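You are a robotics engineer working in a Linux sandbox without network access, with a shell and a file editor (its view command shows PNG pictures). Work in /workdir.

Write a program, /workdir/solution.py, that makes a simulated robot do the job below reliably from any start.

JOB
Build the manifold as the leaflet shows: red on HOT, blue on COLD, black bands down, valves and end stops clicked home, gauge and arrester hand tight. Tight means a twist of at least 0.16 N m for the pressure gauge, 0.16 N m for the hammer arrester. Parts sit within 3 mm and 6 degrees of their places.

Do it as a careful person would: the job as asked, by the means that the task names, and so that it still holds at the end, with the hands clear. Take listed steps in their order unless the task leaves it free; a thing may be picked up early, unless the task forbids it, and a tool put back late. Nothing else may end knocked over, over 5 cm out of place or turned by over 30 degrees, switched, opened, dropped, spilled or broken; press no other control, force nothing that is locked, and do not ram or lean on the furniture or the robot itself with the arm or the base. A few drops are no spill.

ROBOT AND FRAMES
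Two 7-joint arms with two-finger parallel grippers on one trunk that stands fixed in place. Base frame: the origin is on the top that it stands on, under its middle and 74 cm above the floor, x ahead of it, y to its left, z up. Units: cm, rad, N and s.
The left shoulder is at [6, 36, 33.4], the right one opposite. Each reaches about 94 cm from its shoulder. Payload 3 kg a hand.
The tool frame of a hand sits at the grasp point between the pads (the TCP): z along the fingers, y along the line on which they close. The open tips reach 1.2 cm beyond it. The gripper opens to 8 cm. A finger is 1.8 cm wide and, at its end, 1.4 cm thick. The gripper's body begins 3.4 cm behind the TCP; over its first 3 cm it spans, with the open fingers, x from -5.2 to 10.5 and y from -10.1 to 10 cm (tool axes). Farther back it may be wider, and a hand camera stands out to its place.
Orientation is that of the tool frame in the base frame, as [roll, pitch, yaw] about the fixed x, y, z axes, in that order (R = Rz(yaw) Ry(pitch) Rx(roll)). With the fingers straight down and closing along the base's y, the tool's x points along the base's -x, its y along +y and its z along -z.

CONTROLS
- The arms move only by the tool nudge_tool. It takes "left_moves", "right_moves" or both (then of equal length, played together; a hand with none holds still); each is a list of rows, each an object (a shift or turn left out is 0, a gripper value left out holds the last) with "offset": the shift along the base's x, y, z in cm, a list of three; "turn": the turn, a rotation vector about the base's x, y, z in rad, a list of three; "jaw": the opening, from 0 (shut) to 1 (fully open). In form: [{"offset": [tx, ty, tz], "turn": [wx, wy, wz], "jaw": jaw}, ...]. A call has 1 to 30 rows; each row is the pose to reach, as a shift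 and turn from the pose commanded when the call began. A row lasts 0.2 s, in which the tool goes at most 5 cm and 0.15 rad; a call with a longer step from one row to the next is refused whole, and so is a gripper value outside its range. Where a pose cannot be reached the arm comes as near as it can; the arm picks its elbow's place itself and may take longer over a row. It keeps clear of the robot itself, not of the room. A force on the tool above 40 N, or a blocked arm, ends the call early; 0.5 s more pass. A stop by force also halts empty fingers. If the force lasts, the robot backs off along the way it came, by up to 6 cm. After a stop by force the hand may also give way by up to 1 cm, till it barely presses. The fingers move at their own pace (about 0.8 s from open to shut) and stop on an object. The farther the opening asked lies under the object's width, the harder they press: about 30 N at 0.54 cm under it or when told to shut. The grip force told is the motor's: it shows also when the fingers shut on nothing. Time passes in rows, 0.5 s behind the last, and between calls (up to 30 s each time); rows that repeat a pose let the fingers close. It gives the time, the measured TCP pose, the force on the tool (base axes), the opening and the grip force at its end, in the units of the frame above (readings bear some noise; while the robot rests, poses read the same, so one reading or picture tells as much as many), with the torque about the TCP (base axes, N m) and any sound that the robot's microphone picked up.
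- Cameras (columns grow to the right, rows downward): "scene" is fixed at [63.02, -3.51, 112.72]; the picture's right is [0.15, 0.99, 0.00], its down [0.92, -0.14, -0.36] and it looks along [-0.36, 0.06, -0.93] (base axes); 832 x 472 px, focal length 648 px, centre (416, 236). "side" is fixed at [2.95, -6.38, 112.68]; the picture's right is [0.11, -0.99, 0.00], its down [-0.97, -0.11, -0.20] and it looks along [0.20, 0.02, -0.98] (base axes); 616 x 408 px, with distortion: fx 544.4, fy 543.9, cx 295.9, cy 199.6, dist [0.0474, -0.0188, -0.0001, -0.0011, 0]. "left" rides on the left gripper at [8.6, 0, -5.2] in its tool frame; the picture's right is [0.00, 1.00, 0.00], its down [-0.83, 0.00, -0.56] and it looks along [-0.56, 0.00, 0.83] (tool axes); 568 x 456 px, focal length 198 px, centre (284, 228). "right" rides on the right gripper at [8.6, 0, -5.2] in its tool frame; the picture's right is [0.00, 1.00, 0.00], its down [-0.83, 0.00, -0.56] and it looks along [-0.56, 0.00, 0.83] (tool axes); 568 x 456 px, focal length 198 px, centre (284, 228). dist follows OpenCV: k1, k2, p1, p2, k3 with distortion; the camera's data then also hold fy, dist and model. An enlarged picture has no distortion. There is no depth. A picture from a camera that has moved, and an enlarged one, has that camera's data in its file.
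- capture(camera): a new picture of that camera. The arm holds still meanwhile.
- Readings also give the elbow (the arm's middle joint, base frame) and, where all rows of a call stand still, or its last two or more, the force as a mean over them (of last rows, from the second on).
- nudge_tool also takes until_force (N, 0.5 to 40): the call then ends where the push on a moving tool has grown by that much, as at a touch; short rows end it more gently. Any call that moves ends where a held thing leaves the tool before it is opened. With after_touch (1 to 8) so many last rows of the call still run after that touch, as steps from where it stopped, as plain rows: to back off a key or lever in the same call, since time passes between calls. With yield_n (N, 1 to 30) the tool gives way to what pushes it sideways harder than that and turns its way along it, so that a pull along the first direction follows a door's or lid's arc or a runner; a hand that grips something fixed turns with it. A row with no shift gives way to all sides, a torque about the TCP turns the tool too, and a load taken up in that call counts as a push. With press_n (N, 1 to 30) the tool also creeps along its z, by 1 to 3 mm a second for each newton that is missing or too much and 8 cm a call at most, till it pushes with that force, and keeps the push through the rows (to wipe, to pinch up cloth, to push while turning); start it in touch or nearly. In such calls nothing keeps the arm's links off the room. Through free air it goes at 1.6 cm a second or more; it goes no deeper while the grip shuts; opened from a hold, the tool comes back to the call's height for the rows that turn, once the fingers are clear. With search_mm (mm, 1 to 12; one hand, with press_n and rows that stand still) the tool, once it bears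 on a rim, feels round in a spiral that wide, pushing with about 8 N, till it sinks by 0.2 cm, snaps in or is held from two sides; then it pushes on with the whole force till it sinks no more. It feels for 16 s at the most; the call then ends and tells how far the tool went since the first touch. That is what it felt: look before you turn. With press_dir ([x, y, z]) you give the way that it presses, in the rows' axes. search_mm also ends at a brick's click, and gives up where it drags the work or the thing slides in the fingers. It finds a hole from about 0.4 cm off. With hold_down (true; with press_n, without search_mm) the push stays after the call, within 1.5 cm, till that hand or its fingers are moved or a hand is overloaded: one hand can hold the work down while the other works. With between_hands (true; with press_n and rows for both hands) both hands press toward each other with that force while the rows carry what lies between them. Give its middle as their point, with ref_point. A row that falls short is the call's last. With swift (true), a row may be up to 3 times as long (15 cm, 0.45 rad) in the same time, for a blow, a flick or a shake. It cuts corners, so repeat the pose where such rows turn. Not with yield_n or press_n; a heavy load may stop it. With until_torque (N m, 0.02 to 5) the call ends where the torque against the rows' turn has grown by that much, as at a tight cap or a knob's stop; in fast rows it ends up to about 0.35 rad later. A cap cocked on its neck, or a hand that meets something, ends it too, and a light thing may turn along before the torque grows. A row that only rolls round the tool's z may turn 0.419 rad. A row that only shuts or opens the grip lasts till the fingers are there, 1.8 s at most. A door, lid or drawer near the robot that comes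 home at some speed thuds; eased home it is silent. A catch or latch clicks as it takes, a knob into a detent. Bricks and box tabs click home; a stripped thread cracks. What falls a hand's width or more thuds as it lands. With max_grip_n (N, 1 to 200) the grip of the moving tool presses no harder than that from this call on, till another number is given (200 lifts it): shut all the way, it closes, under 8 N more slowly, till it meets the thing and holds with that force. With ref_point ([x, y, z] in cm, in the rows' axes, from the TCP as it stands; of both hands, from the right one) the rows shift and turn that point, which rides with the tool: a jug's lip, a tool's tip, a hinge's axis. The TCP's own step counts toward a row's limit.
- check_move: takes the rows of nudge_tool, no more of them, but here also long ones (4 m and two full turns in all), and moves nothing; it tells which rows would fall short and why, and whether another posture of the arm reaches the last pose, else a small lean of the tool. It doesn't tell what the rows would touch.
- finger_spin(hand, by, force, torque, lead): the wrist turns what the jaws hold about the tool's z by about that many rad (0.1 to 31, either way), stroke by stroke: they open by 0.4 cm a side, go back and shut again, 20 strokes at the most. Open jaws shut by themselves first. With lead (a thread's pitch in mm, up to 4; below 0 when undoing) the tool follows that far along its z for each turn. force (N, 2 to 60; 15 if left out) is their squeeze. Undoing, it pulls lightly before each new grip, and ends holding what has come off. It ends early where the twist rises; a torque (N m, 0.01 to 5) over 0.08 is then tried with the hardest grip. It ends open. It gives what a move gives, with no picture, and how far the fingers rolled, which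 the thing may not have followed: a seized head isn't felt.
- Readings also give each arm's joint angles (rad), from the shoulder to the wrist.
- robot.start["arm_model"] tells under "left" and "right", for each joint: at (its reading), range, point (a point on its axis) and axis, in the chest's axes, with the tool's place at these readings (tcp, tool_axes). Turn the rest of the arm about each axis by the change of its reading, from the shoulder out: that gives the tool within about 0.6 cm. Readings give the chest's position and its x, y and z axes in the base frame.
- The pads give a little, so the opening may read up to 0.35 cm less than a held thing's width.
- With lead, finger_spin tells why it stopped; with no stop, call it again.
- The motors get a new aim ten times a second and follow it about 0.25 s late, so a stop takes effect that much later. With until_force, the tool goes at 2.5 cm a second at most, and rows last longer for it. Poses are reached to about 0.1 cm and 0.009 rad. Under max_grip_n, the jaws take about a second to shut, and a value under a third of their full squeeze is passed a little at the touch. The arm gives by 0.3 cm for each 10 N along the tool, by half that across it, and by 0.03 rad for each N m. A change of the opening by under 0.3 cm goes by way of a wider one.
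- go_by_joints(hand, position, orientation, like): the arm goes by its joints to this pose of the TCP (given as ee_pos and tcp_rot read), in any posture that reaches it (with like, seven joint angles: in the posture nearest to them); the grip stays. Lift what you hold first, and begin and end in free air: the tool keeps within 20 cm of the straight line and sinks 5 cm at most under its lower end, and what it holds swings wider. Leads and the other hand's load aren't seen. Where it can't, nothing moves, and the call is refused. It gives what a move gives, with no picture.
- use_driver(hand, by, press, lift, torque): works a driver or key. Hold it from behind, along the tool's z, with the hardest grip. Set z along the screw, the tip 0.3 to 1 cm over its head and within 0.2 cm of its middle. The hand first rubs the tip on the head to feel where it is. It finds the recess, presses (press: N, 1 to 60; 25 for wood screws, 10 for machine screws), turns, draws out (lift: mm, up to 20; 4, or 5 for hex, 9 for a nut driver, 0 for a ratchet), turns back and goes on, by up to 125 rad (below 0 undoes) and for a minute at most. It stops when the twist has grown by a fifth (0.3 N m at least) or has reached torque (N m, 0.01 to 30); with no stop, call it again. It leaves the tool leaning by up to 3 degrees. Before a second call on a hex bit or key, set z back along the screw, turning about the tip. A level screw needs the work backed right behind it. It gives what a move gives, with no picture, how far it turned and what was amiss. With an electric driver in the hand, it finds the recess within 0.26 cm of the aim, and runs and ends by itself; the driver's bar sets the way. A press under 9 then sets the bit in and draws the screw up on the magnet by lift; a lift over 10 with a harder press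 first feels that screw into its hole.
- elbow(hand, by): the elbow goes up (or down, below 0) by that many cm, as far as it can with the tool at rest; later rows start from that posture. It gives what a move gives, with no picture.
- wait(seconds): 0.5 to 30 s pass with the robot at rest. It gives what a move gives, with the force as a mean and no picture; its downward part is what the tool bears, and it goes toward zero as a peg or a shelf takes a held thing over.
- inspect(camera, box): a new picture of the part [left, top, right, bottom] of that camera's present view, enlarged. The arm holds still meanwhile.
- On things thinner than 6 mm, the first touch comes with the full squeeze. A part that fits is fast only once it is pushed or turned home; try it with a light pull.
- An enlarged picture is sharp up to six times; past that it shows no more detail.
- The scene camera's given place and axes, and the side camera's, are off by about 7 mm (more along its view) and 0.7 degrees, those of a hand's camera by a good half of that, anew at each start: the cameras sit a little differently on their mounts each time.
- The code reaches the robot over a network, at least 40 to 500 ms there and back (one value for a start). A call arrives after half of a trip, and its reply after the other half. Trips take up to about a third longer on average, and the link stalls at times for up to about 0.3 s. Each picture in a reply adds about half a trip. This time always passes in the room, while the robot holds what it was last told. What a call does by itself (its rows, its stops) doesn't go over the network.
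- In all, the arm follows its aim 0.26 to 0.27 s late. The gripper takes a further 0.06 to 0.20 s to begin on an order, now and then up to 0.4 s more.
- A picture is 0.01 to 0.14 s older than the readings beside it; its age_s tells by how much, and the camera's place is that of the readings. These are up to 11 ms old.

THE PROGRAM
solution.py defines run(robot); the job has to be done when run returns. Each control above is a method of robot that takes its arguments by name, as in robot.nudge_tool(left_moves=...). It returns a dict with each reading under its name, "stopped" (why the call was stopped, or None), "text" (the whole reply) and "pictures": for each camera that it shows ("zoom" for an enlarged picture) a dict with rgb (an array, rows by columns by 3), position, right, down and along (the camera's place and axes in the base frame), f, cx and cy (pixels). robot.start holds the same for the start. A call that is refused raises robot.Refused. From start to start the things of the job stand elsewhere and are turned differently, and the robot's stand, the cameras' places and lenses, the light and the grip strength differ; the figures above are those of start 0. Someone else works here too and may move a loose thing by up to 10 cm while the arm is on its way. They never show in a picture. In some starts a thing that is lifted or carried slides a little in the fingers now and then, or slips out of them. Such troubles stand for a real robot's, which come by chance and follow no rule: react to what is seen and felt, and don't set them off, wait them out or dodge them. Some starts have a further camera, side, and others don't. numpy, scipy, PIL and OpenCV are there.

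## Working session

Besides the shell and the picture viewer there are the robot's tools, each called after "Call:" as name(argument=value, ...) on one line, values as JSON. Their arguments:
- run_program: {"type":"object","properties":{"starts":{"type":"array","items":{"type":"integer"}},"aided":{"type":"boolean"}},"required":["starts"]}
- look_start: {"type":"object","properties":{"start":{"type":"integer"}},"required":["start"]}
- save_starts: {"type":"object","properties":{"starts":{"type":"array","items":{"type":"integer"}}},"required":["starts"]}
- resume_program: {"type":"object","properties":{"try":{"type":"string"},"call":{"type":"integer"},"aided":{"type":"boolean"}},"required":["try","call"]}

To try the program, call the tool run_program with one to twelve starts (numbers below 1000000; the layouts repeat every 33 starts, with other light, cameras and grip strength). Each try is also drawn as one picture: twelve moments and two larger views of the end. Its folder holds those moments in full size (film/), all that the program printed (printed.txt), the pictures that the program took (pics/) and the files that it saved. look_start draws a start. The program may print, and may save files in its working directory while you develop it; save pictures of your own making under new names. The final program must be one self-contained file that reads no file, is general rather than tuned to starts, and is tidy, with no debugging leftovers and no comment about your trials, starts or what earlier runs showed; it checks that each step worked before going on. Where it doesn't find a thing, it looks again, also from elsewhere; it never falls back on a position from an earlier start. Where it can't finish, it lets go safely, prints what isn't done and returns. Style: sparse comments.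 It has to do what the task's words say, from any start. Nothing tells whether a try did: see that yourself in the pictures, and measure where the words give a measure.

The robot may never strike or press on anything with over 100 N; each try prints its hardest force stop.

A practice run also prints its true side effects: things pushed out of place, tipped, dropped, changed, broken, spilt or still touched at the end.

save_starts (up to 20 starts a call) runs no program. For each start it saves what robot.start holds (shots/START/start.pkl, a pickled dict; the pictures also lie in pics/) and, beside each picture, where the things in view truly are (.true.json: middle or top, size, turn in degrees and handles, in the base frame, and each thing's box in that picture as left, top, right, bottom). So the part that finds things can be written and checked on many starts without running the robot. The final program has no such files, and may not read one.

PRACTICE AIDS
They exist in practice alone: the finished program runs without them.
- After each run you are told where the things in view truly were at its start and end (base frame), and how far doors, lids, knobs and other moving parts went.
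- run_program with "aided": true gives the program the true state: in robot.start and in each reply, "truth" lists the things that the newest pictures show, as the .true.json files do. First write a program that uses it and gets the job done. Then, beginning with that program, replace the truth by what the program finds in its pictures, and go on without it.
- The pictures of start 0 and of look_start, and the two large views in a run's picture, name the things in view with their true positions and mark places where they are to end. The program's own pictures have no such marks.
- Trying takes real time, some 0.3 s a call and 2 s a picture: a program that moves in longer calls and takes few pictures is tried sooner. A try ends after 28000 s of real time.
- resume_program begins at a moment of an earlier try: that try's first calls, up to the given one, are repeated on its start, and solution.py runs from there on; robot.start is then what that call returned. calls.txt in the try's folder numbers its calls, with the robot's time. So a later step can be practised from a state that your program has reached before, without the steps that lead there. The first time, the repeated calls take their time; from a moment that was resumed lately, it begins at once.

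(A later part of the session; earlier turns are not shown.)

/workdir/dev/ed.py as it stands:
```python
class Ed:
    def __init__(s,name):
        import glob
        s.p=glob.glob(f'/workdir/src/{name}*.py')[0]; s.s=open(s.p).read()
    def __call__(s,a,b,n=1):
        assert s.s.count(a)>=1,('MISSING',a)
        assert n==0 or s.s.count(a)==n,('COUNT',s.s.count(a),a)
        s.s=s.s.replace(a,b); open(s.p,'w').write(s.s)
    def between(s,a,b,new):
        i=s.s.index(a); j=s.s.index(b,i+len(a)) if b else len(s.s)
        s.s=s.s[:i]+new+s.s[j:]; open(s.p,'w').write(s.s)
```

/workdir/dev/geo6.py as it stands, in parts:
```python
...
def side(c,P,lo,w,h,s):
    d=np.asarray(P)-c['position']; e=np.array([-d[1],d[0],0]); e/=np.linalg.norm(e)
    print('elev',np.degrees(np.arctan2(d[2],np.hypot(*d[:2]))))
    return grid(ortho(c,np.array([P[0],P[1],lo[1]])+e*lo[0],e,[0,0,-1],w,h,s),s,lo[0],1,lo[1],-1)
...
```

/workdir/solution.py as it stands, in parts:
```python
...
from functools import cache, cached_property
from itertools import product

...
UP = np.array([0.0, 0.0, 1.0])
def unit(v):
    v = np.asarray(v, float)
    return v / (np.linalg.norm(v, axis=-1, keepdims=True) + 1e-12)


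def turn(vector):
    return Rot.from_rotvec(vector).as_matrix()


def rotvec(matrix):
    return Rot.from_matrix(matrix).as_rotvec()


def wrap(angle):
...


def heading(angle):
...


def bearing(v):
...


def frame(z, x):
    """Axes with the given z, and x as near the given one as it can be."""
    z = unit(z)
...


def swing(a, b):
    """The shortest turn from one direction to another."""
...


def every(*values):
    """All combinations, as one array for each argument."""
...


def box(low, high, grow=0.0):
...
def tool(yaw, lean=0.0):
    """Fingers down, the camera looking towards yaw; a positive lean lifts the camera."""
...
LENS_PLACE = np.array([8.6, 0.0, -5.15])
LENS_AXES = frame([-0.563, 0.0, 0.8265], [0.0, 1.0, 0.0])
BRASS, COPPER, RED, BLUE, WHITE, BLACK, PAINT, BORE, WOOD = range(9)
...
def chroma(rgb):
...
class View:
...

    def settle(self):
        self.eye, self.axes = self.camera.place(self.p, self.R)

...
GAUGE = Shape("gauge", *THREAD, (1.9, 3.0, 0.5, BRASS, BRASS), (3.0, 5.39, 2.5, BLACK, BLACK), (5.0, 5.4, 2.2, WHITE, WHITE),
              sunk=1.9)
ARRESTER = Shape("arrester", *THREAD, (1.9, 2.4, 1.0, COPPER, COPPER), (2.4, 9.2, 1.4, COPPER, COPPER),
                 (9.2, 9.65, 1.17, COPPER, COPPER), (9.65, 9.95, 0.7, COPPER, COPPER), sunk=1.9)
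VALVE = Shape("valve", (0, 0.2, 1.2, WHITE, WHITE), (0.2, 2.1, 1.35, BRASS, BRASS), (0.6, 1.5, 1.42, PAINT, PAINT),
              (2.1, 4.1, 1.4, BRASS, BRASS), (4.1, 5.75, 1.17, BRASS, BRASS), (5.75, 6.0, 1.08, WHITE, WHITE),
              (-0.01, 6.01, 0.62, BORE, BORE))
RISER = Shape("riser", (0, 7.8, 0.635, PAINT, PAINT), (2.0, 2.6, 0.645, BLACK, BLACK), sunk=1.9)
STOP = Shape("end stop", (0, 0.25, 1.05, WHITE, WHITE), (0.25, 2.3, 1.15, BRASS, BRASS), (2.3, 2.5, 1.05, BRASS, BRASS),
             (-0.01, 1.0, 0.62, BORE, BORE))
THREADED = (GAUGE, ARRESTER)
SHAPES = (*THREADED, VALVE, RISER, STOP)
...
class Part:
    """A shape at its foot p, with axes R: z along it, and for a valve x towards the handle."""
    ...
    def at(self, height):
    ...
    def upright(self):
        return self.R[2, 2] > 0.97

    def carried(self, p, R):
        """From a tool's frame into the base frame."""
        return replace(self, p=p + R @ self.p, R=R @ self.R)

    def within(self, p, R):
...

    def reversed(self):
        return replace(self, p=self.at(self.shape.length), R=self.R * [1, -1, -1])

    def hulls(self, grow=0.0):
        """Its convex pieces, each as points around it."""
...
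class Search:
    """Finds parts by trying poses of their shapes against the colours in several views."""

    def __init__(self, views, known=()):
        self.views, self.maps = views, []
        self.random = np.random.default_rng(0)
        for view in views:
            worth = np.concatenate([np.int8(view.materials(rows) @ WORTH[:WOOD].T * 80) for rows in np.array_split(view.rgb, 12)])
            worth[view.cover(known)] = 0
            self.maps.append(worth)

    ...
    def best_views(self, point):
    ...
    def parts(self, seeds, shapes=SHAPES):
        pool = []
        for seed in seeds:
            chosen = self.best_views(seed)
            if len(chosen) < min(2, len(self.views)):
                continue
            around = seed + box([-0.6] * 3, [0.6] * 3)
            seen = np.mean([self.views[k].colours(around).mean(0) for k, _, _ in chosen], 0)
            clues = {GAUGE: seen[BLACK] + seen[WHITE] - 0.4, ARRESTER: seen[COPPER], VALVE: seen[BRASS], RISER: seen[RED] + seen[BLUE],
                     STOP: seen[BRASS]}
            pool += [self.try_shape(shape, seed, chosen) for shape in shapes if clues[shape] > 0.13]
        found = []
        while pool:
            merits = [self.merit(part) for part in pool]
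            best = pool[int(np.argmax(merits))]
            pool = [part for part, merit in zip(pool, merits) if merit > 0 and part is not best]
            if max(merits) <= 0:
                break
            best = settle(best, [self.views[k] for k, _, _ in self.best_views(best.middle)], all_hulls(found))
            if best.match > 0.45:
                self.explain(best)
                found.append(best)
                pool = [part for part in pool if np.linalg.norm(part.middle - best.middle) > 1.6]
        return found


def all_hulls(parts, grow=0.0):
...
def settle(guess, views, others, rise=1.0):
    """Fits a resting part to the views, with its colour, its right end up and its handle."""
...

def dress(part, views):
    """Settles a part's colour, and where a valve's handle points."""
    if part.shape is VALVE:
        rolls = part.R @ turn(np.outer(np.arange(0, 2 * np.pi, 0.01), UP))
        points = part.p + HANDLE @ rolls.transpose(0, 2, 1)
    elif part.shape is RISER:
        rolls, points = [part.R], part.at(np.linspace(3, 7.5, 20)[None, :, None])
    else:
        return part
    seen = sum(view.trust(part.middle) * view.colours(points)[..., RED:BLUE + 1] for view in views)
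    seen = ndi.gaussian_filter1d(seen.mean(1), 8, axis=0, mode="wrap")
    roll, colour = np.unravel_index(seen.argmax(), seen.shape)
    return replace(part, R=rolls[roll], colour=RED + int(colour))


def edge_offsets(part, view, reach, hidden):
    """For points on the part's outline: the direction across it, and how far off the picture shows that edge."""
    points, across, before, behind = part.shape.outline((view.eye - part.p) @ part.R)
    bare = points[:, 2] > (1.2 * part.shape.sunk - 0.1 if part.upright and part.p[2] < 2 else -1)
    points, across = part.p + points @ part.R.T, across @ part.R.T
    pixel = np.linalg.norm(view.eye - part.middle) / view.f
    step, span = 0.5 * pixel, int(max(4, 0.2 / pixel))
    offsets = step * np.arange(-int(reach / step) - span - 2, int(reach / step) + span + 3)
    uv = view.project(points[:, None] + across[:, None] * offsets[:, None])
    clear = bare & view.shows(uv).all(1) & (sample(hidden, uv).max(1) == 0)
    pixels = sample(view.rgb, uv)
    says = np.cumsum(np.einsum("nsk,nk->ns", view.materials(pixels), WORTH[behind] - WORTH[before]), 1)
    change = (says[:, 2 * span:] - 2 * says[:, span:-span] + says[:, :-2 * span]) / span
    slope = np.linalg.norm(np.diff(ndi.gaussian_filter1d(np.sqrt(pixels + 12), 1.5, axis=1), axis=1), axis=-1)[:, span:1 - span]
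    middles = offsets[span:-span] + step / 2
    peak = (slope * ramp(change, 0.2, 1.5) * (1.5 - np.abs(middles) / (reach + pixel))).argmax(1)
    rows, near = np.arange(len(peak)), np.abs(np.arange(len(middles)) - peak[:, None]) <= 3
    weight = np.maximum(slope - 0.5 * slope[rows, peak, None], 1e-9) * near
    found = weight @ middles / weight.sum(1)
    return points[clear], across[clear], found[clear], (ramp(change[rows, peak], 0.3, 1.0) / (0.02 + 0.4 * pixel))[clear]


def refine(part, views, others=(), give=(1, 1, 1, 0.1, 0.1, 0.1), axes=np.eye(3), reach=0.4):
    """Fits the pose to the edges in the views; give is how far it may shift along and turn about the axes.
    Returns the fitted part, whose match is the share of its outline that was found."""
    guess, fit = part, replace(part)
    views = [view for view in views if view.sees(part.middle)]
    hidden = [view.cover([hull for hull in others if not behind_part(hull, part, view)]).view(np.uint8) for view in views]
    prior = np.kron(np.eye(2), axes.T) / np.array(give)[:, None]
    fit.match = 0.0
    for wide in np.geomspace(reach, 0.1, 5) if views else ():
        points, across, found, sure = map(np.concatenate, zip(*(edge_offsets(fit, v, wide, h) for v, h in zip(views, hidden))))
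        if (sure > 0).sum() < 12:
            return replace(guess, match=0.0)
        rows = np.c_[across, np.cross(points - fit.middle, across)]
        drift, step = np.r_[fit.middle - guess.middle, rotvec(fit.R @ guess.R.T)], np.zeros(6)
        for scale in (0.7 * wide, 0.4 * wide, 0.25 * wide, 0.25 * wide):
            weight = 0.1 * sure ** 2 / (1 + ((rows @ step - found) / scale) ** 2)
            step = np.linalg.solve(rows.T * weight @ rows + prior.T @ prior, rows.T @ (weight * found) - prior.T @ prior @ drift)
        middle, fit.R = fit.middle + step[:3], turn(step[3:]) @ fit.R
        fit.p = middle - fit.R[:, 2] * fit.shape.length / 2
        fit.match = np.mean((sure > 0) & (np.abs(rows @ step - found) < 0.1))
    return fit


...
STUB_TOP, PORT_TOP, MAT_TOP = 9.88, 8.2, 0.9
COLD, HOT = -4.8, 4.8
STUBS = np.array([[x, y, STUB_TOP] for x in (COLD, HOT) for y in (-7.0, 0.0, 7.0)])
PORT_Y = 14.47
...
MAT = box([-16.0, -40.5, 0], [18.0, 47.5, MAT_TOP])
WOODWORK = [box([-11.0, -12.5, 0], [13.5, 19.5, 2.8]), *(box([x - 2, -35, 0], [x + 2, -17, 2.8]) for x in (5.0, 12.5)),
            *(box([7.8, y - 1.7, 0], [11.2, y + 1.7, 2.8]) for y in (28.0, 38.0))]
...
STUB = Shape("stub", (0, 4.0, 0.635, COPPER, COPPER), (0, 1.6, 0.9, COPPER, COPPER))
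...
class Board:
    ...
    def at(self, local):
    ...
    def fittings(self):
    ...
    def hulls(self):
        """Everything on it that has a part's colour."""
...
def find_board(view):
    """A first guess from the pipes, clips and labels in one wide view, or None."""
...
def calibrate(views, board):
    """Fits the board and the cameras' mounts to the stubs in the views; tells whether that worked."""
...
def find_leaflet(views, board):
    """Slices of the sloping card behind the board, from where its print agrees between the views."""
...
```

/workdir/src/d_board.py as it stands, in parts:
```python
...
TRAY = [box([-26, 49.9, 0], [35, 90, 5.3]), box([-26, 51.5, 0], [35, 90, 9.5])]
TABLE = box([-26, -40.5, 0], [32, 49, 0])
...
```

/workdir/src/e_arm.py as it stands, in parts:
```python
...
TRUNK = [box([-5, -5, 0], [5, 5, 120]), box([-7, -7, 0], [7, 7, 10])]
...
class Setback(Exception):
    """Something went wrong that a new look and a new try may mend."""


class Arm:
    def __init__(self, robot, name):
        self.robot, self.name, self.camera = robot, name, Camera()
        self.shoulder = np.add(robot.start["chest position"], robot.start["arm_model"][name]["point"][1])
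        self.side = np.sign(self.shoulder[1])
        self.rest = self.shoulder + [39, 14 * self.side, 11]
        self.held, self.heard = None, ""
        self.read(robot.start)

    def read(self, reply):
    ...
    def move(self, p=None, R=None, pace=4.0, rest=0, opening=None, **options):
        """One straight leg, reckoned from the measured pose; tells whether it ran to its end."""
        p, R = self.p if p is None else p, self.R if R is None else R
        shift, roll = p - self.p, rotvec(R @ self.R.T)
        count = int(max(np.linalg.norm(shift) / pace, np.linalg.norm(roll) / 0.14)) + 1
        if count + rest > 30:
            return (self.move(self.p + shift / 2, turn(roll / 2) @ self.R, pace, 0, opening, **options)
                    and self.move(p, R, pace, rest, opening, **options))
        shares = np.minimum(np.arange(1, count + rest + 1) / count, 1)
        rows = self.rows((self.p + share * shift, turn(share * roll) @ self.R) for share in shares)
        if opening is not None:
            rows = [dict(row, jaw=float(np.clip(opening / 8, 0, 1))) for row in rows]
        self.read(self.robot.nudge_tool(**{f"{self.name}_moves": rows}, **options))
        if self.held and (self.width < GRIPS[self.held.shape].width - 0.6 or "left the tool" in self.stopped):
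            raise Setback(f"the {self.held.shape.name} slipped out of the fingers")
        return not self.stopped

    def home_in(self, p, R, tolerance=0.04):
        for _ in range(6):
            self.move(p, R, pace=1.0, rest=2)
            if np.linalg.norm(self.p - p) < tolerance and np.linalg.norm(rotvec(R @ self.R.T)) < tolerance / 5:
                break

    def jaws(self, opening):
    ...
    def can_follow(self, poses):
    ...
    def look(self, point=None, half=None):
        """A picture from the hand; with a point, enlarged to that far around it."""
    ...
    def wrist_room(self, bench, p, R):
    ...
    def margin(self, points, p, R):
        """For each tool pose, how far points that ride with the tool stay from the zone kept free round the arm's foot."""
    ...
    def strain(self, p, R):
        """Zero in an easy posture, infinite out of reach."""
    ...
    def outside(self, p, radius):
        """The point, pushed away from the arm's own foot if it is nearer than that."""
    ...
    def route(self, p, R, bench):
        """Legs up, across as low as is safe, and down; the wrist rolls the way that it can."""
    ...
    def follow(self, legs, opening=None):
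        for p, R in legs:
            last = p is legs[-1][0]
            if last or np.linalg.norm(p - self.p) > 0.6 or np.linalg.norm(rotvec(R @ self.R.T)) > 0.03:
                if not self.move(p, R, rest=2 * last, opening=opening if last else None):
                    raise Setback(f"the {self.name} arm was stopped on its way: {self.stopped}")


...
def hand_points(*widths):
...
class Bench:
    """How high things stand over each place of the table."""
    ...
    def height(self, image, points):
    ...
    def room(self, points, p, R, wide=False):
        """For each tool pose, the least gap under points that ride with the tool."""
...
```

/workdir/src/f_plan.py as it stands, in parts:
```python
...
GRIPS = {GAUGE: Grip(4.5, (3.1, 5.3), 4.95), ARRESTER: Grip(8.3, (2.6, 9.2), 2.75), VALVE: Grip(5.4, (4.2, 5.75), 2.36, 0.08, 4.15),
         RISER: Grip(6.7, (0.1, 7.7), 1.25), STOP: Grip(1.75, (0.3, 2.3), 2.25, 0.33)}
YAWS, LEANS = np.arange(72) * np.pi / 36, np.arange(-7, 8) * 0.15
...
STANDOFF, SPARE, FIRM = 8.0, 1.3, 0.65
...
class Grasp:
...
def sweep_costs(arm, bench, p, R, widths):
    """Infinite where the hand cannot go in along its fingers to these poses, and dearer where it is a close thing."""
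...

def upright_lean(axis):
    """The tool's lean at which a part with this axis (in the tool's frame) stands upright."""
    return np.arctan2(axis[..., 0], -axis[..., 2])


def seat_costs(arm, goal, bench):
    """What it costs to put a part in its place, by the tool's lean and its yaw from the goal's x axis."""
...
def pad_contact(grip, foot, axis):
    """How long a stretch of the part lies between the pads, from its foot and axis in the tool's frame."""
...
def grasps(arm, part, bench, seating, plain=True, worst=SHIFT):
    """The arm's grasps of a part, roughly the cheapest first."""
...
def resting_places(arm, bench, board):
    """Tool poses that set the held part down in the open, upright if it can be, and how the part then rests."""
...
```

```bash
cd /workdir; cat > /tmp/e3.py <<'E'
exec(open('/workdir/dev/ed.py').read())
# occlusion by the woodwork
e=Ed('c_')
e('def __init__(self, views, known=()):\n        self.views, self.maps = views, []','def __init__(self, views, known, ground):\n        self.views, self.ground, self.maps = views, ground, []')
e('self.best_views(best.middle)], all_hulls(found))','self.best_views(best.middle)], all_hulls(found), self.ground)')
e.between('def settle(','def dress(','''def settle(guess, views, others, ground):
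    """Fits a resting part to the views, with its colour, its right end up and its handle."""
    poses = [guess, guess.reversed()] if guess.shape is RISER or not guess.upright else [guess]
    if guess.shape is STOP and not guess.upright:
        poses.append(Part(STOP, guess.middle - UP * STOP.length / 2, np.eye(3)))
    fits = [refine(pose, views, others, ground, (1, 1, 1, *[0.015 if pose.standing else 0.2] * 3)) for pose in poses]
    return dress(max(fits, key=lambda fit: fit.match + 0.05 * fit.upright), views)


''')
e('''        return self.R[2, 2] > 0.97
''','''        return self.R[2, 2] > 0.97

    @property
    def standing(self):
        return abs(self.R[2, 2]) > 0.97
''')
e('''    def reversed(self):''','''    def tool_for(self, hold):
        """The tool's pose that has the part here, if it is held so."""
        R = self.R @ hold.R.T
        return self.p - R @ hold.p, R

    def shifted(self, by):
        return replace(self, p=self.p + by)

    def reversed(self):''')
e('def edge_offsets(part, view, reach, hidden):','def edge_offsets(part, view, reach, hidden, ground):')
e('''    bare = points[:, 2] > (1.2 * part.shape.sunk - 0.1 if part.upright and part.p[2] < 2 else -1)
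    points, across = part.p + points @ part.R.T, across @ part.R.T
''','''    points, across = part.p + points @ part.R.T, across @ part.R.T
    sight = points[:, None] + unit(view.eye - points)[:, None] * np.arange(0, 4, 0.4)[:, None]
    under = ground.height(ground.bare, sight)
    bare = ((under < 2) | (sight[..., 2] > under + 0.2)).all(1)
''')
e('def refine(part, views, others=(), give=(1, 1, 1, 0.1, 0.1, 0.1), axes=np.eye(3), reach=0.4):','def refine(part, views, others, ground, give, axes=np.eye(3), reach=0.4):')
e('edge_offsets(fit, v, wide, h)','edge_offsets(fit, v, wide, h, ground)')
e=Ed('e_')
e('''            raise Setback(f"the {self.held.shape.name} slipped out of the fingers")
''','''            lost, self.held = self.held.carried(self.p, self.R), None
            raise Setback(f"the {lost.shape.name} slipped out of the fingers", lost.middle)
''')
e('''    """Something went wrong that a new look and a new try may mend."""
''','''    """Something went wrong that a new look at that place and a new try may mend."""

    def __init__(self, what, place=None):
        super().__init__(what)
        self.place = place


class Stuck(Exception):
    """The job cannot be finished."""
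''')
e('''            if np.linalg.norm(self.p - p) < tolerance and np.linalg.norm(rotvec(R @ self.R.T)) < tolerance / 5:
                break
''','''            there = np.linalg.norm(self.p - p) < tolerance and np.linalg.norm(rotvec(R @ self.R.T)) < tolerance / 5
            if there or np.linalg.norm(self.force) > 6:
                break
''')
e('''                    raise Setback(f"the {self.name} arm was stopped on its way: {self.stopped}")
''','''                    raise Setback(f"the {self.name} arm was stopped on its way: {self.stopped}", self.p)
        if np.linalg.norm(p - self.p) > 1.0 or np.linalg.norm(rotvec(R @ self.R.T)) > 0.08:
            raise Setback(f"the {self.name} arm fell short")
''')
e=Ed('f_')
e('''def upright_lean(''','''def viewpoints(arm, target, bench, eyes, count):
    """Tool poses that look down on the target, each from as new a side as can be; eyes gathers the camera's places."""
    x, y, z, yaw, lean = every(np.arange(-16, 17, 4), np.arange(-16, 17, 4), [24, 28], YAWS[::4], [0, 0.45])
    p, R = target * [1, 1, 0] + np.stack([x, y, z], -1), tool(yaw, lean)
    eye = p + R @ LENS_PLACE
    sight = np.einsum("ni,nij->nj", unit(target - eye), R @ LENS_AXES)
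    cost = 2 * arm.strain(p, R) + 8 * np.hypot(sight[:, 0], sight[:, 1] + 0.3) + 0.1 * np.linalg.norm(target - eye, axis=1)
    points, order = hand_points(8.0)[::3], np.argsort(cost)[:500]
    p, R, eye, cost = p[order], R[order], eye[order], cost[order]
    cost[(np.minimum(bench.room(points, p, R, wide=True), arm.margin(points, p, R)) < 2) | (arm.wrist_room(bench, p, R) < 2)] = np.inf
    for _ in range(count):
        crowding = sum(np.exp(-((eye - other) ** 2).sum(1) / 200) for other in eyes)
        k = np.argmin(cost + 5 * crowding + 0.15 * np.linalg.norm(rotvec(R @ arm.R.T), axis=1))
        if np.isfinite(cost[k]):
            eyes.append(eye[k])
            yield p[k], R[k]


def upright_lean(''')
e=Ed('a_')
e('from itertools import product','from heapq import merge\nfrom itertools import islice, product')
E
python3 /tmp/e3.py; cat > src/g_job.py <<'E'
# ---------------------------------------------------------------- the job

# The height of each part's foot when it is home, and how deep it has then gone in.
HOME = {GAUGE: (7.1, 1.1), ARRESTER: (7.1, 1.1), VALVE: (7.68, 2.2), RISER: (11.85, 1.83), STOP: (17.85, 1.8)}
PUSH = {VALVE: 32, RISER: 8, STOP: 22}
TWIST, HOVER = 0.27, 2.0
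ZONES = [(-22, -18), (-8, -30), (10, -26), (17, -3), (13, 32), (-6, 33)]


@dataclass(eq=False)
class Seat:
    """A place in the manifold, and the part that sits there."""
    name: str
    goal: Part
    below: "Seat" = None
    part: Part = None
    fast: bool = False

    def takes(self, part):
        return part.shape is self.goal.shape and part.colour == self.goal.colour

    def aim(self):
        """The goal, moved in line with the part below as that really stands."""
        if not self.below:
            return self.goal
        base = self.below.part
        return replace(self.goal, p=base.at(self.goal.p[2] - self.below.goal.p[2]), R=frame(base.R[:, 2], self.goal.R[:, 0]))

    def error(self):
        """How far the part is off its place; 1 is the most that is allowed."""
        return max(np.linalg.norm(self.part.middle - self.goal.middle) / 0.3, np.linalg.norm(rotvec(self.part.R @ self.goal.R.T)) / np.radians(6))


def leaflet_steps(board):
    """The seats in the leaflet's order. The valves' handles point away from the HOT side."""
    def seat(shape, x, y, colour=None, below=None):
        goal = Part(shape, board.at([x, y, HOME[shape][0]]), turn(UP * (board.yaw + np.pi)), colour)
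        number = "" if shape in THREADED else f" {round(2 - y / 7)}"
        return Seat(f"{shape.name}{number} on {'HOT' if x == HOT else 'COLD'}", goal, below)

    outlets = [(x, y, colour) for x, colour in ((HOT, RED), (COLD, BLUE)) for y in STUBS[2::-1, 1]]
    valves = [seat(VALVE, *outlet) for outlet in outlets]
    risers = [seat(RISER, *outlet, valve) for outlet, valve in zip(outlets, valves)]
    stops = [seat(STOP, x, y, None, riser) for (x, y, _), riser in zip(outlets, risers)]
    return [[seat(GAUGE, COLD, PORT_Y), seat(ARRESTER, HOT, PORT_Y)], valves[:3], valves[3:], risers[:3], risers[3:], stops]


class Job:
    def __init__(self, robot):
        self.robot, self.arms = robot, [Arm(robot, "left"), Arm(robot, "right")]
        self.arm, self.board, self.ground = self.arms[0], None, None
        self.fixed, self.barred = [box([-20, -76, 0], [100, 76, 25])], None
        self.steps, self.loose, self.eyes, self.tried, self.doubt = [], [], [], [], None

    @property
    def seats(self):
        return [seat for step in self.steps for seat in step]

    def things(self, without=()):
        return [part for part in self.loose + [seat.part for seat in self.seats if seat.part] if part not in without]

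    def bench(self, without=(), extra=()):
        return Bench(TRUNK + self.fixed + all_hulls(self.things(without) + list(extra)))

    def seat_bench(self, seat):
        return self.bench([other.part for other in self.seats if np.linalg.norm((other.goal.p - seat.goal.p)[:2]) < 1])

    def occluders(self, part):
        near = [other for other in self.things([part]) + self.board.fittings() if np.linalg.norm((other.middle - part.middle)[:2]) < 20]
        return all_hulls([other for other in near if other.shape is not STUB or other.p[2] + STUB.length > part.middle[2] + 1], 0.1)

    # -------- getting about

    def park(self, arm):
        if np.linalg.norm(arm.p - arm.rest) > 3:
            arm.follow(arm.route(arm.rest, tool(0.0), self.bench()))

    def use(self, arm):
        self.arm = arm
        self.park(self.arms[arm is self.arms[0]])

    def go(self, p, R, opening=None):
        self.arm.follow(self.arm.route(p, R, self.bench()), opening)

    def can_reach(self, p, R, back):
        """Whether the arm can go to this pose by way of a point that far behind it."""
        return self.arm.can_follow(self.arm.route(p + back, R, self.bench()) + [(p, R)])

    def let_go(self, opening=None):
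        arm = self.arm
        arm.held = None
        arm.jaws(opening or arm.width + SPARE)
        arm.move(arm.p - STANDOFF * arm.R[:, 2], pace=2.0)

    # -------- looking

    def look_at(self, target, half, count):
        """Views from several sides, by the hand in use unless the place is on the other one's side."""
        if -self.arm.side * target[1] > 12:
            self.use(self.arms[self.arm is self.arms[0]])
        views = []
        for p, R in viewpoints(self.arm, target, self.bench(), self.eyes, count + 2):
            if self.can_reach(p, R, 0):
                self.go(p, R, 8.0)
                views.append(self.arm.look(target, half))
            if len(views) == count:
                break
        self.eyes = self.eyes[-16:]
        return views

    def find_jig(self):
        """Finds the board, calibrates both cameras on it, and returns the views taken."""
        for arm in self.arms:
            self.park(arm)
        for arm, x in product(self.arms, (36, 48)):
            self.use(arm)
            self.go(np.array([x, 0.0, 32]), tool(-0.3 * arm.side), 8.0)
            views = [arm.look()]
            arm.camera.wood = np.median(chroma(views[0].rgb[60:260, 140:420]).reshape(-1, 2), 0)
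            board = find_board(views[0])
            if board:
                self.fixed = [box([-20, -76, 0], [100, 76, 12]), board.at(box([22, -60, 0], [60, 60, 25]))]
                views += self.stub_views(arm, board) + self.stub_views(self.arms[arm is self.arms[0]], board)
                if calibrate(views[1:], board):
                    views[0].settle()
                    self.board, self.steps = board, leaflet_steps(board)
                    return views
        raise Stuck("the board was not found")

    def stub_views(self, arm, board):
        self.use(arm)
        views = []
        for roll, aside, z, lean in ((0.8, 6, 22, 0), (2.1, -6, 21, 0), (-0.3, 0, 16, 0), (-0.8, 0, 20, 0.5), (-2.1, 6, 22, 0)):
            yaw = bearing(board.p - arm.shoulder) + np.pi / 4 + roll
            self.go(board.p + (1.5 + 8 * lean) * heading(yaw) + aside * heading(yaw + np.pi / 2) + UP * z, tool(yaw, lean), 8.0)
            views.append(arm.look())
        return views

    def survey(self, views=()):
        """Looks over the whole table for the leaflet and the loose parts."""
        board, views = self.board, list(views)
        for zone in sorted((board.at([*zone, 3]) for zone in ZONES), key=lambda zone: -self.arm.side * zone[1]):
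            views += self.look_at(zone, 19, 2)
        if not self.ground:
            furniture = find_leaflet(views, board) + [board.at(hull) for hull in TRAY]
            woodwork = [board.at(hull) for hull in (MAT, *WOODWORK)]
            self.fixed = furniture + woodwork + all_hulls(board.fittings())
            self.ground, self.barred = Bench(woodwork), Bench(furniture + TRUNK)
        self.search(views, board.p, 60)

    def search(self, views, centre, radius):
        """Finds anew the loose parts within that far of the centre."""
        self.loose = [part for part in self.loose if np.linalg.norm((part.middle - centre)[:2]) > radius]
        search = Search(views, self.board.hulls() + all_hulls(self.things(), 0.2), self.ground)
        table = self.board.at(TABLE + np.sign(TABLE) * [8, 3, 0])
        seeds = search.seeds(np.maximum(centre - radius - 3, table.min(0)), np.minimum(centre + radius + 3, table.max(0)))
        seeds = [seed for seed in seeds if np.linalg.norm((seed - centre)[:2]) < radius + 3 and self.barred.height(self.barred.bare, seed) < 3.5
                 and all(np.linalg.norm((seed - arm.shoulder)[:2]) > 8.5 for arm in self.arms)]
        for part in search.parts(seeds, {seat.goal.shape for seat in self.seats if not seat.part}):
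            if all(np.linalg.norm(part.middle - other.middle) > 1.5 for other in self.things()):
                self.loose.append(grounded(part))

    def missing(self):
        empty = [seat for seat in self.seats if not seat.part]
        return [seat for seat in empty if sum(seat.takes(part) for part in self.loose) < sum(seat.takes(other.goal) for other in empty)]

    def look_again(self, seat):
        """Backs away from the place where something went wrong and finds out how things stand there."""
        place, self.doubt = self.doubt, None
        self.let_go(min(self.arm.width + 2.5, 8))
        if np.linalg.norm((place - seat.goal.p)[:2]) < 4:
            self.inspect([seat])
        if not seat.part:
            place = np.r_[place[:2], 2]
            self.search(self.look_at(place, 15, 3), place, 14)
            if self.missing():
                self.survey()

    def confirm(self, part, views):
        """The part's pose from close by."""
        give = (0.5, 0.5, 0.03, 0.015, 0.015, 0.015) if part.standing else (0.5, 0.5, 0.2, 0.1, 0.1, 0.2)
        fit = refine(part, views, self.occluders(part), self.ground, give, reach=0.5)
        if fit.match < 0.45 or np.linalg.norm(fit.middle - part.middle) > 0.6:
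            raise Setback(f"the {part.shape.name} is not where it was", part.middle)
        return fit

    def check_hold(self):
        """Measures how the part sits in the fingers, since it may have slid."""
        arm = self.arm
        part = arm.held.carried(arm.p, arm.R)
        view, others = arm.look(part.middle - UP * 0.3, part.shape.length / 2 + 1.5), self.occluders(part)
        slide = arm.R @ (-arm.R[2] * [1, 0, 1])
        fits = [refine(part.shifted(slide * down), [view], others, self.ground, (0.15, 0.03, 0.4, 0.005, 0.05, 0.005), arm.R, 0.5) for down in (0, 0.6, 1.2)]
        fit = max(fits, key=lambda fit: fit.match - 0.05 * np.linalg.norm(fit.p - part.p))
        if fit.match > 0.4:
            arm.held = fit.within(arm.p, arm.R)
        return fit.match > 0.4

    def inspect(self, seats):
        """Measures what sits in these seats."""
        middle = np.mean([seat.goal.middle for seat in seats], 0)
        views = self.look_at(middle, 3 + max(np.linalg.norm(seat.goal.p - middle) for seat in seats), 3)
        for seat in seats:
            seat.part, aim = None, seat.aim()
            fits = [refine(aim.shifted(UP * rise), views, self.occluders(aim), self.ground, (0.2, 0.2, 0.5, 0.05, 0.05, 0.01)) for rise in (0, 0.7, 1.4)]
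            fit = max(fits, key=lambda fit: fit.match)
            if fit.match > 0.4:
                seat.part = dress(fit, views)
            seat.fast = seat.fast and seat.part is not None and seat.error() < 0.7

    # -------- handling

    def seatings(self, seat):
        bench = self.seat_bench(seat)
        return {arm: seat_costs(arm, seat.goal, bench) for arm in self.arms}

    def options(self, parts, seatings, benches):
        """Grasps of these parts by either arm, the cheapest first; awkward ones only once the plain ones are used up."""
        def ranked(part, arm, plain):
            failed = [grasp for grasp in self.tried if np.linalg.norm(grasp.part.middle - part.middle) < 1.0]
            for grasp in grasps(arm, part, benches[part], seatings[arm], plain):
                if not any(other.arm is arm and np.linalg.norm(other.p - grasp.p) < 0.5 and np.linalg.norm(other.R - grasp.R) < 0.2 for other in failed):
                    yield replace(grasp, cost=grasp.cost + min(len(failed), 3) + 0.3 * (arm is not self.arm))

        def both(plain):
            return [ranked(part, arm, plain) for part in parts for arm in self.arms]

        for grasp in merge(*both(True), key=lambda grasp: grasp.cost):
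            if grasp.cost > 7:
                break
            yield grasp
        yield from merge(*both(True), *both(False), key=lambda grasp: grasp.cost)

    def choose(self, parts, seat):
        for grasp in islice(self.options(parts, self.seatings(seat), {part: self.bench([part]) for part in parts}), 40):
            self.use(grasp.arm)
            if abs(self.arm.width - grasp.opening) > 0.4:
                self.arm.jaws(grasp.opening)
            if self.can_reach(grasp.p, grasp.R, -STANDOFF * grasp.R[:, 2]):
                return grasp
            self.tried.append(grasp)
        return None

    def take_hold(self, grasp):
        """Looks, goes in along the fingers, looks once more and grips."""
        arm, part, grip = grasp.arm, grasp.part, GRIPS[grasp.part.shape]
        hold, half = part.within(grasp.p, grasp.R), part.shape.length / 2 + 1.5
        self.tried.append(grasp)
        self.go(grasp.p - STANDOFF * grasp.R[:, 2], grasp.R, grasp.opening)
        views = [arm.look(part.middle, half)]
        p, R = self.confirm(part, views).tool_for(hold)
        arm.move(p - 0.8 * STANDOFF * R[:, 2], R, rest=1)
        if arm.move(p, R, pace=0.5, rest=2, until_force=4):
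            arm.home_in(p, R, 0.1)
        if np.linalg.norm(arm.p - p) > 0.7:
            raise Setback(f"the hand did not get to the {part.shape.name}", part.middle)
        views.append(arm.look(part.middle, half))
        hold = self.confirm(part, views).within(arm.p, arm.R)
        arm.jaws(0)
        if not -0.5 < arm.width - grip.width < 0.7:
            raise Setback(f"the fingers missed the {part.shape.name}", part.middle)
        arm.held = replace(hold, p=hold.p * [1, 0, 1], R=swing(hold.R[:, 2], unit(hold.R[:, 2] * [1, 0, 1])) @ hold.R)
        self.tried.remove(grasp)

    def pick(self, grasp):
        self.take_hold(grasp)
        self.loose.remove(grasp.part)
        self.arm.move(self.arm.outside(self.arm.p + UP * 3, 15), pace=1.0, rest=1)

    def unload(self, zero):
        for _ in range(8):
            load = self.arm.force - zero
            if np.linalg.norm(load) < 1.2:
                break
            self.arm.move(self.arm.p + np.clip(load * [0.015, 0.015, 0.025], -0.4, 0.4), rest=2)

    def set_down(self, seat):
        """Puts the held part where it can be taken better."""
        arm, seatings = self.arm, self.seatings(seat)
        later = self.bench(extra=[other.goal for other in self.seats[:self.seats.index(seat)]])
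        places = []
        for p, R, part in islice(resting_places(arm, self.bench(), self.board), 80):
            cost = min((grasp.cost for hand in self.arms for grasp in islice(grasps(hand, part, later, seatings[hand]), 1)), default=40)
            places.append((cost + 0.05 * len(places), p, R, part))
            if len(places) >= 6 and min(place[0] for place in places) < 5:
                break
        for _, p, R, part in sorted(places, key=lambda place: place[0])[:10]:
            if self.can_reach(p, R, UP * HOVER):
                aim = arm.held.carried(p, R)
                self.go(p + UP * HOVER, R)
                self.check_hold()
                p, R = aim.tool_for(arm.held)
                arm.home_in(p + UP * 0.8, R, 0.1)
                zero = arm.force
                arm.move(p - UP * 0.6, R, pace=0.15, rest=2, until_force=2.5)
                self.unload(zero)
                self.loose.append(part)
                return self.let_go()
        raise Stuck(f"there is no place to put the {arm.held.shape.name} down")

    def start_in(self, seat):
        """Carries the held part to its seat and starts it there; tells whether this hold allowed that."""
        arm, shape, aim = self.arm, seat.goal.shape, seat.aim()
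        grip, axis, depth = GRIPS[shape], aim.R[:, 2], HOME[shape][1]
        spins = aim.R @ turn(np.outer([0.0] if shape is VALVE else YAWS, UP))
        R = spins @ arm.held.R.T
        cost = ndi.maximum_filter1d(sweep_costs(arm, self.seat_bench(seat), aim.p - R @ arm.held.p, R, [grip.width + SPARE]), 3, mode="wrap")
        cost[abs(upright_lean(arm.held.R[:, 2])) > 1.1 or pad_contact(grip, arm.held.p, arm.held.R[:, 2]) < FIRM] = np.inf
        aims = (replace(aim, R=spins[k]) for k in np.argsort(cost)[:24:3] if np.isfinite(cost[k]))
        aim = next((aim for aim in aims if self.can_reach(*aim.tool_for(arm.held), axis * (depth + HOVER))), None)
        if aim is None:
            return False
        self.go(*aim.shifted(axis * (depth + HOVER)).tool_for(arm.held))
        if not self.check_hold():
            return False
        p, R = aim.tool_for(arm.held)
        arm.home_in(p + axis * (depth + 0.4), R)
        arm.zero, arm.heard = arm.force, ""
        arm.move(p + axis * (depth - 0.7), R, pace=0.15, rest=2, until_force=3)
        if (arm.p - p) @ axis > depth - 0.25:
            arm.move(rest=10, press_n=9, search_mm=3.5, press_dir=(-axis).tolist())
        if (arm.p - p) @ axis > depth - 0.25:
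            arm.move(p + axis * (depth + HOVER), R, pace=1.0)
            return False
        return True

    def press_home(self, seat):
        """Pushes in short steps, giving way to the side so that nothing jams or ends up crooked."""
        arm, shape = self.arm, seat.goal.shape

        def left():
            return arm.held.carried(arm.p, arm.R).p[2] - seat.goal.p[2]

        for _ in range(30):
            load = arm.force - arm.zero
            if "snap" in arm.heard or load[2] > PUSH[shape] or left() < -1.2:
                break
            arm.move(arm.p + np.clip(0.015 * load, -0.1, 0.1) * [1, 1, 0] - UP * 0.2, rest=2)
        seat.fast = "snap" in arm.heard or left() < 0.2
        self.unload(arm.zero)
        seat.part = seat.aim()
        self.let_go()

    def screw_home(self, seat):
        arm, hold = self.arm, self.arm.held
        seat.part, opening = hold.carried(arm.p, arm.R), arm.width + SPARE
        if np.abs(hold.R[0, 2]) < 0.04 and abs(hold.at(GRIPS[hold.shape].height)[0]) < 0.15:
            arm.held = None
            for _ in range(9):
                arm.read(self.robot.finger_spin(hand=arm.name, by=2 * np.pi, lead=1.4, torque=TWIST))
                if arm.stopped and self.is_tight():
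                    seat.part, seat.fast = seat.goal, True
                    break
        else:
            self.unload(arm.zero)
        self.let_go(opening)

    def is_tight(self):
        """Whether the part holds against a steady twist."""
        arm = self.arm
        arm.jaws(0)
        twists = []
        while len(twists) < 20 and np.mean(([0, 0] + twists)[-2:]) < TWIST - 0.02:
            step = 0.004 if twists and twists[-1] > 0.12 else 0.008
            arm.move(R=turn(-UP * step * (not twists or twists[-1] < TWIST)) @ arm.R, rest=2)
            twists.append(arm.moment[2] * TWIST_SIGN)
        arm.jaws(arm.width + SPARE)
        return len(twists) < 20

    def grip_in_seat(self, seat):
        """Takes hold of a part that is in its seat but not yet right, and sets it straight."""
        arm, part, aim = self.arm, seat.part, seat.aim()
        grip, bench = GRIPS[part.shape], self.seat_bench(seat)
        if part.shape is not VALVE:
            part.R = frame(part.R[:, 2], aim.R[:, 0])
        R = tool(*every(YAWS, 0.0 if part.shape in THREADED else LEANS[5:12]))
        now = R if part.shape in THREADED else part.R @ aim.R.T @ R
        p = np.tile(part.at(grip.height + 0.2 * (part.shape is VALVE)), (len(R), 1))
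        cost = sum(sweep_costs(arm, bench, p, axes, [grip.width + SPARE]) for axes in (R, now)) + 3 * np.abs(R[:, 2, 0])
        for k in np.argsort(cost)[:60:3]:
            if np.isfinite(cost[k]) and self.can_reach(p[k], now[k], -STANDOFF * now[k, :, 2]):
                break
        else:
            self.use(self.arms[arm is self.arms[0]])
            raise Setback(f"the {arm.name} hand cannot get at the {seat.name}")
        self.take_hold(Grasp(cost[k], arm, part, p[k], now[k], grip.width + SPARE))
        arm.zero, arm.heard = np.zeros(3), ""
        arm.move(*aim.shifted(aim.R[:, 2] * (part.p - aim.p)[2]).tool_for(arm.held), pace=0.1, rest=2)

    # -------- the leaflet

    def put_right(self, seat):
        if self.arm.held:
            self.set_down(seat)
        if self.doubt is not None:
            self.look_again(seat)

    def fit(self, seat):
        surveys = 0
        for _ in range(12):
            try:
                self.put_right(seat)
                if seat.part:
                    self.grip_in_seat(seat)
                else:
                    grasp = self.choose([part for part in self.loose if seat.takes(part)], seat)
                    if not grasp:
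                        surveys += 1
                        if surveys > 2:
                            raise Stuck(f"no {seat.goal.shape.name} is in sight and in reach")
                        self.tried.clear()
                        self.survey()
                        continue
                    self.pick(grasp)
                    if not self.start_in(seat):
                        continue
                (self.screw_home if seat.goal.shape in THREADED else self.press_home)(seat)
                if seat.fast:
                    return
                self.inspect([seat])
            except Setback as setback:
                print(f"{seat.name}: {setback}")
                self.doubt = setback.place
        raise Stuck(f"the {seat.name} would not go home")

    def bring_out(self):
        """Moves into the open, while there is still room, any end stop that the finished columns would shut in."""
        seat = self.steps[-1][0]
        columns = [other.goal for step in self.steps[:-1] for other in step]
        seatings, done = self.seatings(seat), []
        for _ in range(16):
            try:
                self.put_right(seat)
                stops = [part for part in self.loose if seat.takes(part)]
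                part = next((part for part in stops if part not in done), None)
                if not part:
                    return
                done.append(part)
                later = self.bench([other for other in self.loose if other is part or other not in stops], columns)
                cost = min((grasp.cost for grasp in islice(self.options([part], seatings, {part: later}), 1)), default=99)
                grasp = self.choose([part], seat) if cost > 8 else None
                if grasp and grasp.cost < cost - 1:
                    self.pick(grasp)
            except Setback as setback:
                print(f"end stop: {setback}")
                self.doubt = setback.place

    def build(self):
        self.survey(self.find_jig())
        if self.missing():
            self.survey()
        self.bring_out()
        for step in self.steps:
            for _ in range(3):
                for seat in step:
                    if not seat.fast:
                        self.fit(seat)
                self.inspect(step)
                if all(seat.fast for seat in step):
                    break
            else:
                for seat in step:
                    seat.fast = seat.part is not None and seat.error() < 1
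                if not all(seat.fast for seat in step):
                    raise Stuck("a part does not stay in its place")

    def finish(self):
        """Puts down whatever is still held and takes the hands away."""
        if self.arm.held:
            try:
                self.set_down(self.steps[-1][0])
            except (Setback, Stuck) as trouble:
                print(trouble)
        for arm in self.arms:
            self.park(arm)


def grounded(part):
    """The part, put on the table, the mat or the woodwork if it stands that close to one."""
    lowest = min(part.p[2], part.at(part.shape.length)[2])
    gap = min((level - lowest for level in (0, MAT_TOP, 2.8)), key=abs)
    return part.shifted(UP * gap) if part.standing and abs(gap) < 0.45 else part


def run(robot):
    job = Job(robot)
    for stage in (job.build, job.finish):
        try:
            stage()
        except (Setback, Stuck, robot.Refused) as trouble:
            print(f"Stopped: {trouble}")
    undone = [seat.name for seat in job.seats if not seat.fast] if job.steps else ["the whole manifold"]
    print(f"Not done: {', '.join(undone)}" if undone else "The manifold is built.")
E
sed -i 's/ \* TWIST_SIGN//; s/twists.append(arm.moment\[2\])/twists.append(arm.moment[2])/' src/g_job.py
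sed -i 's/self.held, self.heard = None, ""/self.held, self.heard, self.zero = None, "", np.zeros(3)/' src/e_arm.py
sed -i 's/^@dataclass\nclass Grasp/X/' src/f_plan.py; python3 - <<'E'
exec(open('/workdir/dev/ed.py').read())
e=Ed('f_'); e('@dataclass\nclass Grasp','@dataclass(eq=False)\nclass Grasp')
e=Ed('c_'); e('for shape in shapes if clues[shape] > 0.13]','for shape in SHAPES if shape in shapes and clues[shape] > 0.13]'); e('def parts(self, seeds, shapes=SHAPES):','def parts(self, seeds, shapes):')
E
grep -n "twist" runs/015_start2/printed.txt | cut -c1-160; sed -n '/def run/,$p' runs/015_start2/solution.py | grep -n "turn="
```

```text
12:   ! stopped the twist at the wrist rose to the torque asked for
37:stopped: the twist at the wrist rose to the torque asked for
40:twist 163.9 [32.59, 13.0, 11.6] [-3.136, -0.016, 1.686] F [0.9, -0.2, 0.3] M [0.0, -0.03, -0.25] w 4.97 31.8 {}
52:   ! stopped the twist at the wrist rose to the torque asked for
77:stopped: the twist at the wrist rose to the torque asked for
80:twist 337.2 [42.17, 12.97, 15.75] [3.14, 0.007, 0.363] F [-0.1, -0.2, -0.6] M [0.02, -0.02, -0.08] w 2.68 32.5 {}
100:twist 383.9 [32.65, -1.53, 15.15] [3.14, -0.004, -3.047] F [0.15, 0.06, -0.51] M [0.01, -0.02, 0.01] w 2.37 32.2 {}
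26:        b.rel(h,[0,0,0],turn=[0,0,-0.5],n=16,until_torque=0.22); b.show(h,'twist')
36:    b.rel(h,[0,0,0],turn=[0,0,0.1],hold=2); b.show(h,'twist'); b.truth('blue stop')
```

```bash
cd /workdir; sed -i 's/twists.append(arm.moment\[2\])/twists.append(abs(arm.moment[2]))/' src/g_job.py
cat > dev/hook.py <<'E'


# ---- dev hooks
import time as _t, pickle as _pk, traceback as _tb
np.set_printoptions(precision=2, suppress=True, linewidth=200)
_S = dict(clock=0, t0=_t.time(), views=[], job=None, n=0)
def _f(v): return ','.join('%.2f' % x for x in np.ravel(v))
def _yl(R): return 'y%.2f l%.2f' % (wrap(bearing(R[:, 1]) - np.pi / 2), np.arcsin(R[2, 0]))
def log(*a): print('[%d %.0f %.0f]' % (_S['n'], _S['clock'], _t.time() - _S['t0']), *a)
def _wrap(cls, name, before=None, after=None):
    f = getattr(cls, name)
    def g(self, *a, **k):
        if before: before(self, *a, **k)
        r = f(self, *a, **k)
        if after: after(self, r, *a, **k)
        return r
    setattr(cls, name, g)
def _read(self, r, reply):
    _S['clock'] = reply['clock']
    if self.stopped and 'as was asked' not in self.stopped: log('  stopped:', self.stopped[:150])
    if reply.get('heard'): log('  heard', reply['heard'])
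    for k in reply:
        if 'short' in k or 'reach' in k: log('  ', k, str(reply[k])[:160])
_wrap(Arm, 'read', after=_read)
_wrap(Arm, 'can_follow', after=lambda s, r, poses: r or log('  cannot follow', s.name, _f(poses[-1][0]), _yl(poses[-1][1])))
def _look(self, v, point=None, half=None):
    _S['views'].append(dict(hand=self.name, p=v.p, R=v.R, width=self.width, jpg=cv2.imencode('.jpg', v.rgb, [1, 97])[1], f=v.f, cx=v.centre[0], cy=v.centre[1], n=_S['n'], point=point, half=half, notes=[]))
    v.k = len(_S['views']) - 1
_wrap(Arm, 'look', after=_look)
def _pp(p): return (p.shape.name, p.p, p.R, p.colour, p.match)
def _d(p): return '%s%s(%s%s m%.2f)' % ({None: '', RED: 'r', BLUE: 'b'}[p.colour], p.shape.name[:3], _f(p.p), '' if p.R[2, 2] > .9995 else ' ax ' + _f(p.R[:, 2]), p.match)
def _search(self, r, views, centre, radius):
    log('search', _f(centre), radius, 'views', views[0].k if views else None, len(views), [sum(p.shape is s for p in self.loose) for s in SHAPES],
        *[_d(p) for p in self.loose if np.linalg.norm((p.middle - centre)[:2]) < radius and (radius < 30 or p.match < .55 or not p.upright)], 'missing', [s.name for s in self.missing()])
_wrap(Job, 'search', after=_search)
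_wrap(Job, 'find_jig', after=lambda s, r: log('board', _f(s.board.p), '%.4f' % s.board.yaw, *[_f(a.camera.error * [1, 1, 1, 100, 100, 100]) for a in s.arms]))
_wrap(Job, 'take_hold', before=lambda s, g: log('GRASP', g.arm.name, _d(g.part), _yl(g.R), 'cost %.1f open %.1f' % (g.cost, g.opening)),
      after=lambda s, r, g: log('  held', _d(s.arm.held), 'w', s.arm.width))
def _confirm(self, r, part, views):
    _S['views'][views[-1].k]['notes'].append(('confirm', _pp(r)))
    if _S.get('v', 1) > 1 or r.match < .6 or np.linalg.norm(r.middle - part.middle) > .2: log('  confirm v%d' % views[-1].k, _f(r.middle - part.middle), 'm%.2f' % r.match)
_wrap(Job, 'confirm', after=_confirm)
def _ch(self, r):
    a = self.arm; _S['views'][-1]['notes'].append(('hold', _pp(a.held.carried(a.p, a.R)), _pp(_S['h'].carried(a.p, a.R))))
    log('  hold v%d' % (len(_S['views']) - 1), r, 'd', _f(a.held.p - _S['h'].p), _f(np.degrees(rotvec(a.held.R @ _S['h'].R.T))), 'm%.2f' % a.held.match, _yl(a.R))
_wrap(Job, 'check_hold', before=lambda s: _S.update(h=s.arm.held), after=_ch)
def _foot(s, seat): return _f(s.arm.held.carried(s.arm.p, s.arm.R).p - seat.goal.p)
_wrap(Job, 'start_in', after=lambda s, r, seat: log('  start_in', seat.name, r, _foot(s, seat), 'F', _f(s.arm.force - s.arm.zero)))
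_wrap(Job, 'unload', before=lambda s, z: log('  unload from', _f(s.arm.force - z), 'foot', _f(s.arm.held.carried(s.arm.p, s.arm.R).p)))
_wrap(Job, 'set_down', before=lambda s, seat: log('set_down'), after=lambda s, r, seat: log('  put', _d(s.loose[-1]), _yl(s.arm.R)))
_wrap(Job, 'press_home', after=lambda s, r, seat: seat.fast or log('  NOT FAST'))
_wrap(Job, 'is_tight', after=lambda s, r: log('  tight', r, _f(s.arm.p), _f(_S['M'][-12:])))
_S['M'] = []
_wrap(Arm, 'move', before=lambda s, *a, **k: 'search_mm' in k and log('  SEARCH', _f(s.p), _f(s.force)), after=lambda s, r, *a, **k: _S['M'].append(s.moment[2]))
def _insp(self, r, seats):
    for s in seats:
        if s.part: _S['views'][-1]['notes'].append(('seat', _pp(s.part)))
        log('inspect v%d' % (len(_S['views']) - 1), s.name, s.fast, s.part and ('d ' + _f(s.part.middle - s.goal.middle) + ' r ' + _f(np.degrees(rotvec(s.part.R @ s.goal.R.T))) + ' m%.2f' % s.part.match))
_wrap(Job, 'inspect', after=_insp)
_wrap(Job, '__init__', after=lambda s, r, robot: _S.update(job=s))
class _Count:
    def __init__(s, r): s.r = r; s.start = r.start; s.Refused = r.Refused
    def __getattr__(s, k):
        def g(**kw):
            _S['n'] += 1
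            return getattr(s.r, k)(**kw)
        return g
_run = run
def run(robot):
    try: _run(_Count(robot))
    except Exception: print(_tb.format_exc())
    j = _S['job']
    _pk.dump(dict(views=_S['views'], cams={a.name: (a.camera.error, a.camera.wood) for a in j.arms}, board=j.board and (j.board.p, j.board.yaw), fixed=j.fixed, loose=[_pp(p) for p in j.loose]), open('views.pkl', 'wb'))
    log('end')
E
cat > mk.sh <<'E'
#!/bin/sh
cd /workdir; cat src/[a-y]_*.py dev/hook.py "$@" > solution.py; python3 -c "import solution" 
E
chmod +x mk.sh; ./mk.sh
```

```text
(no output)
```

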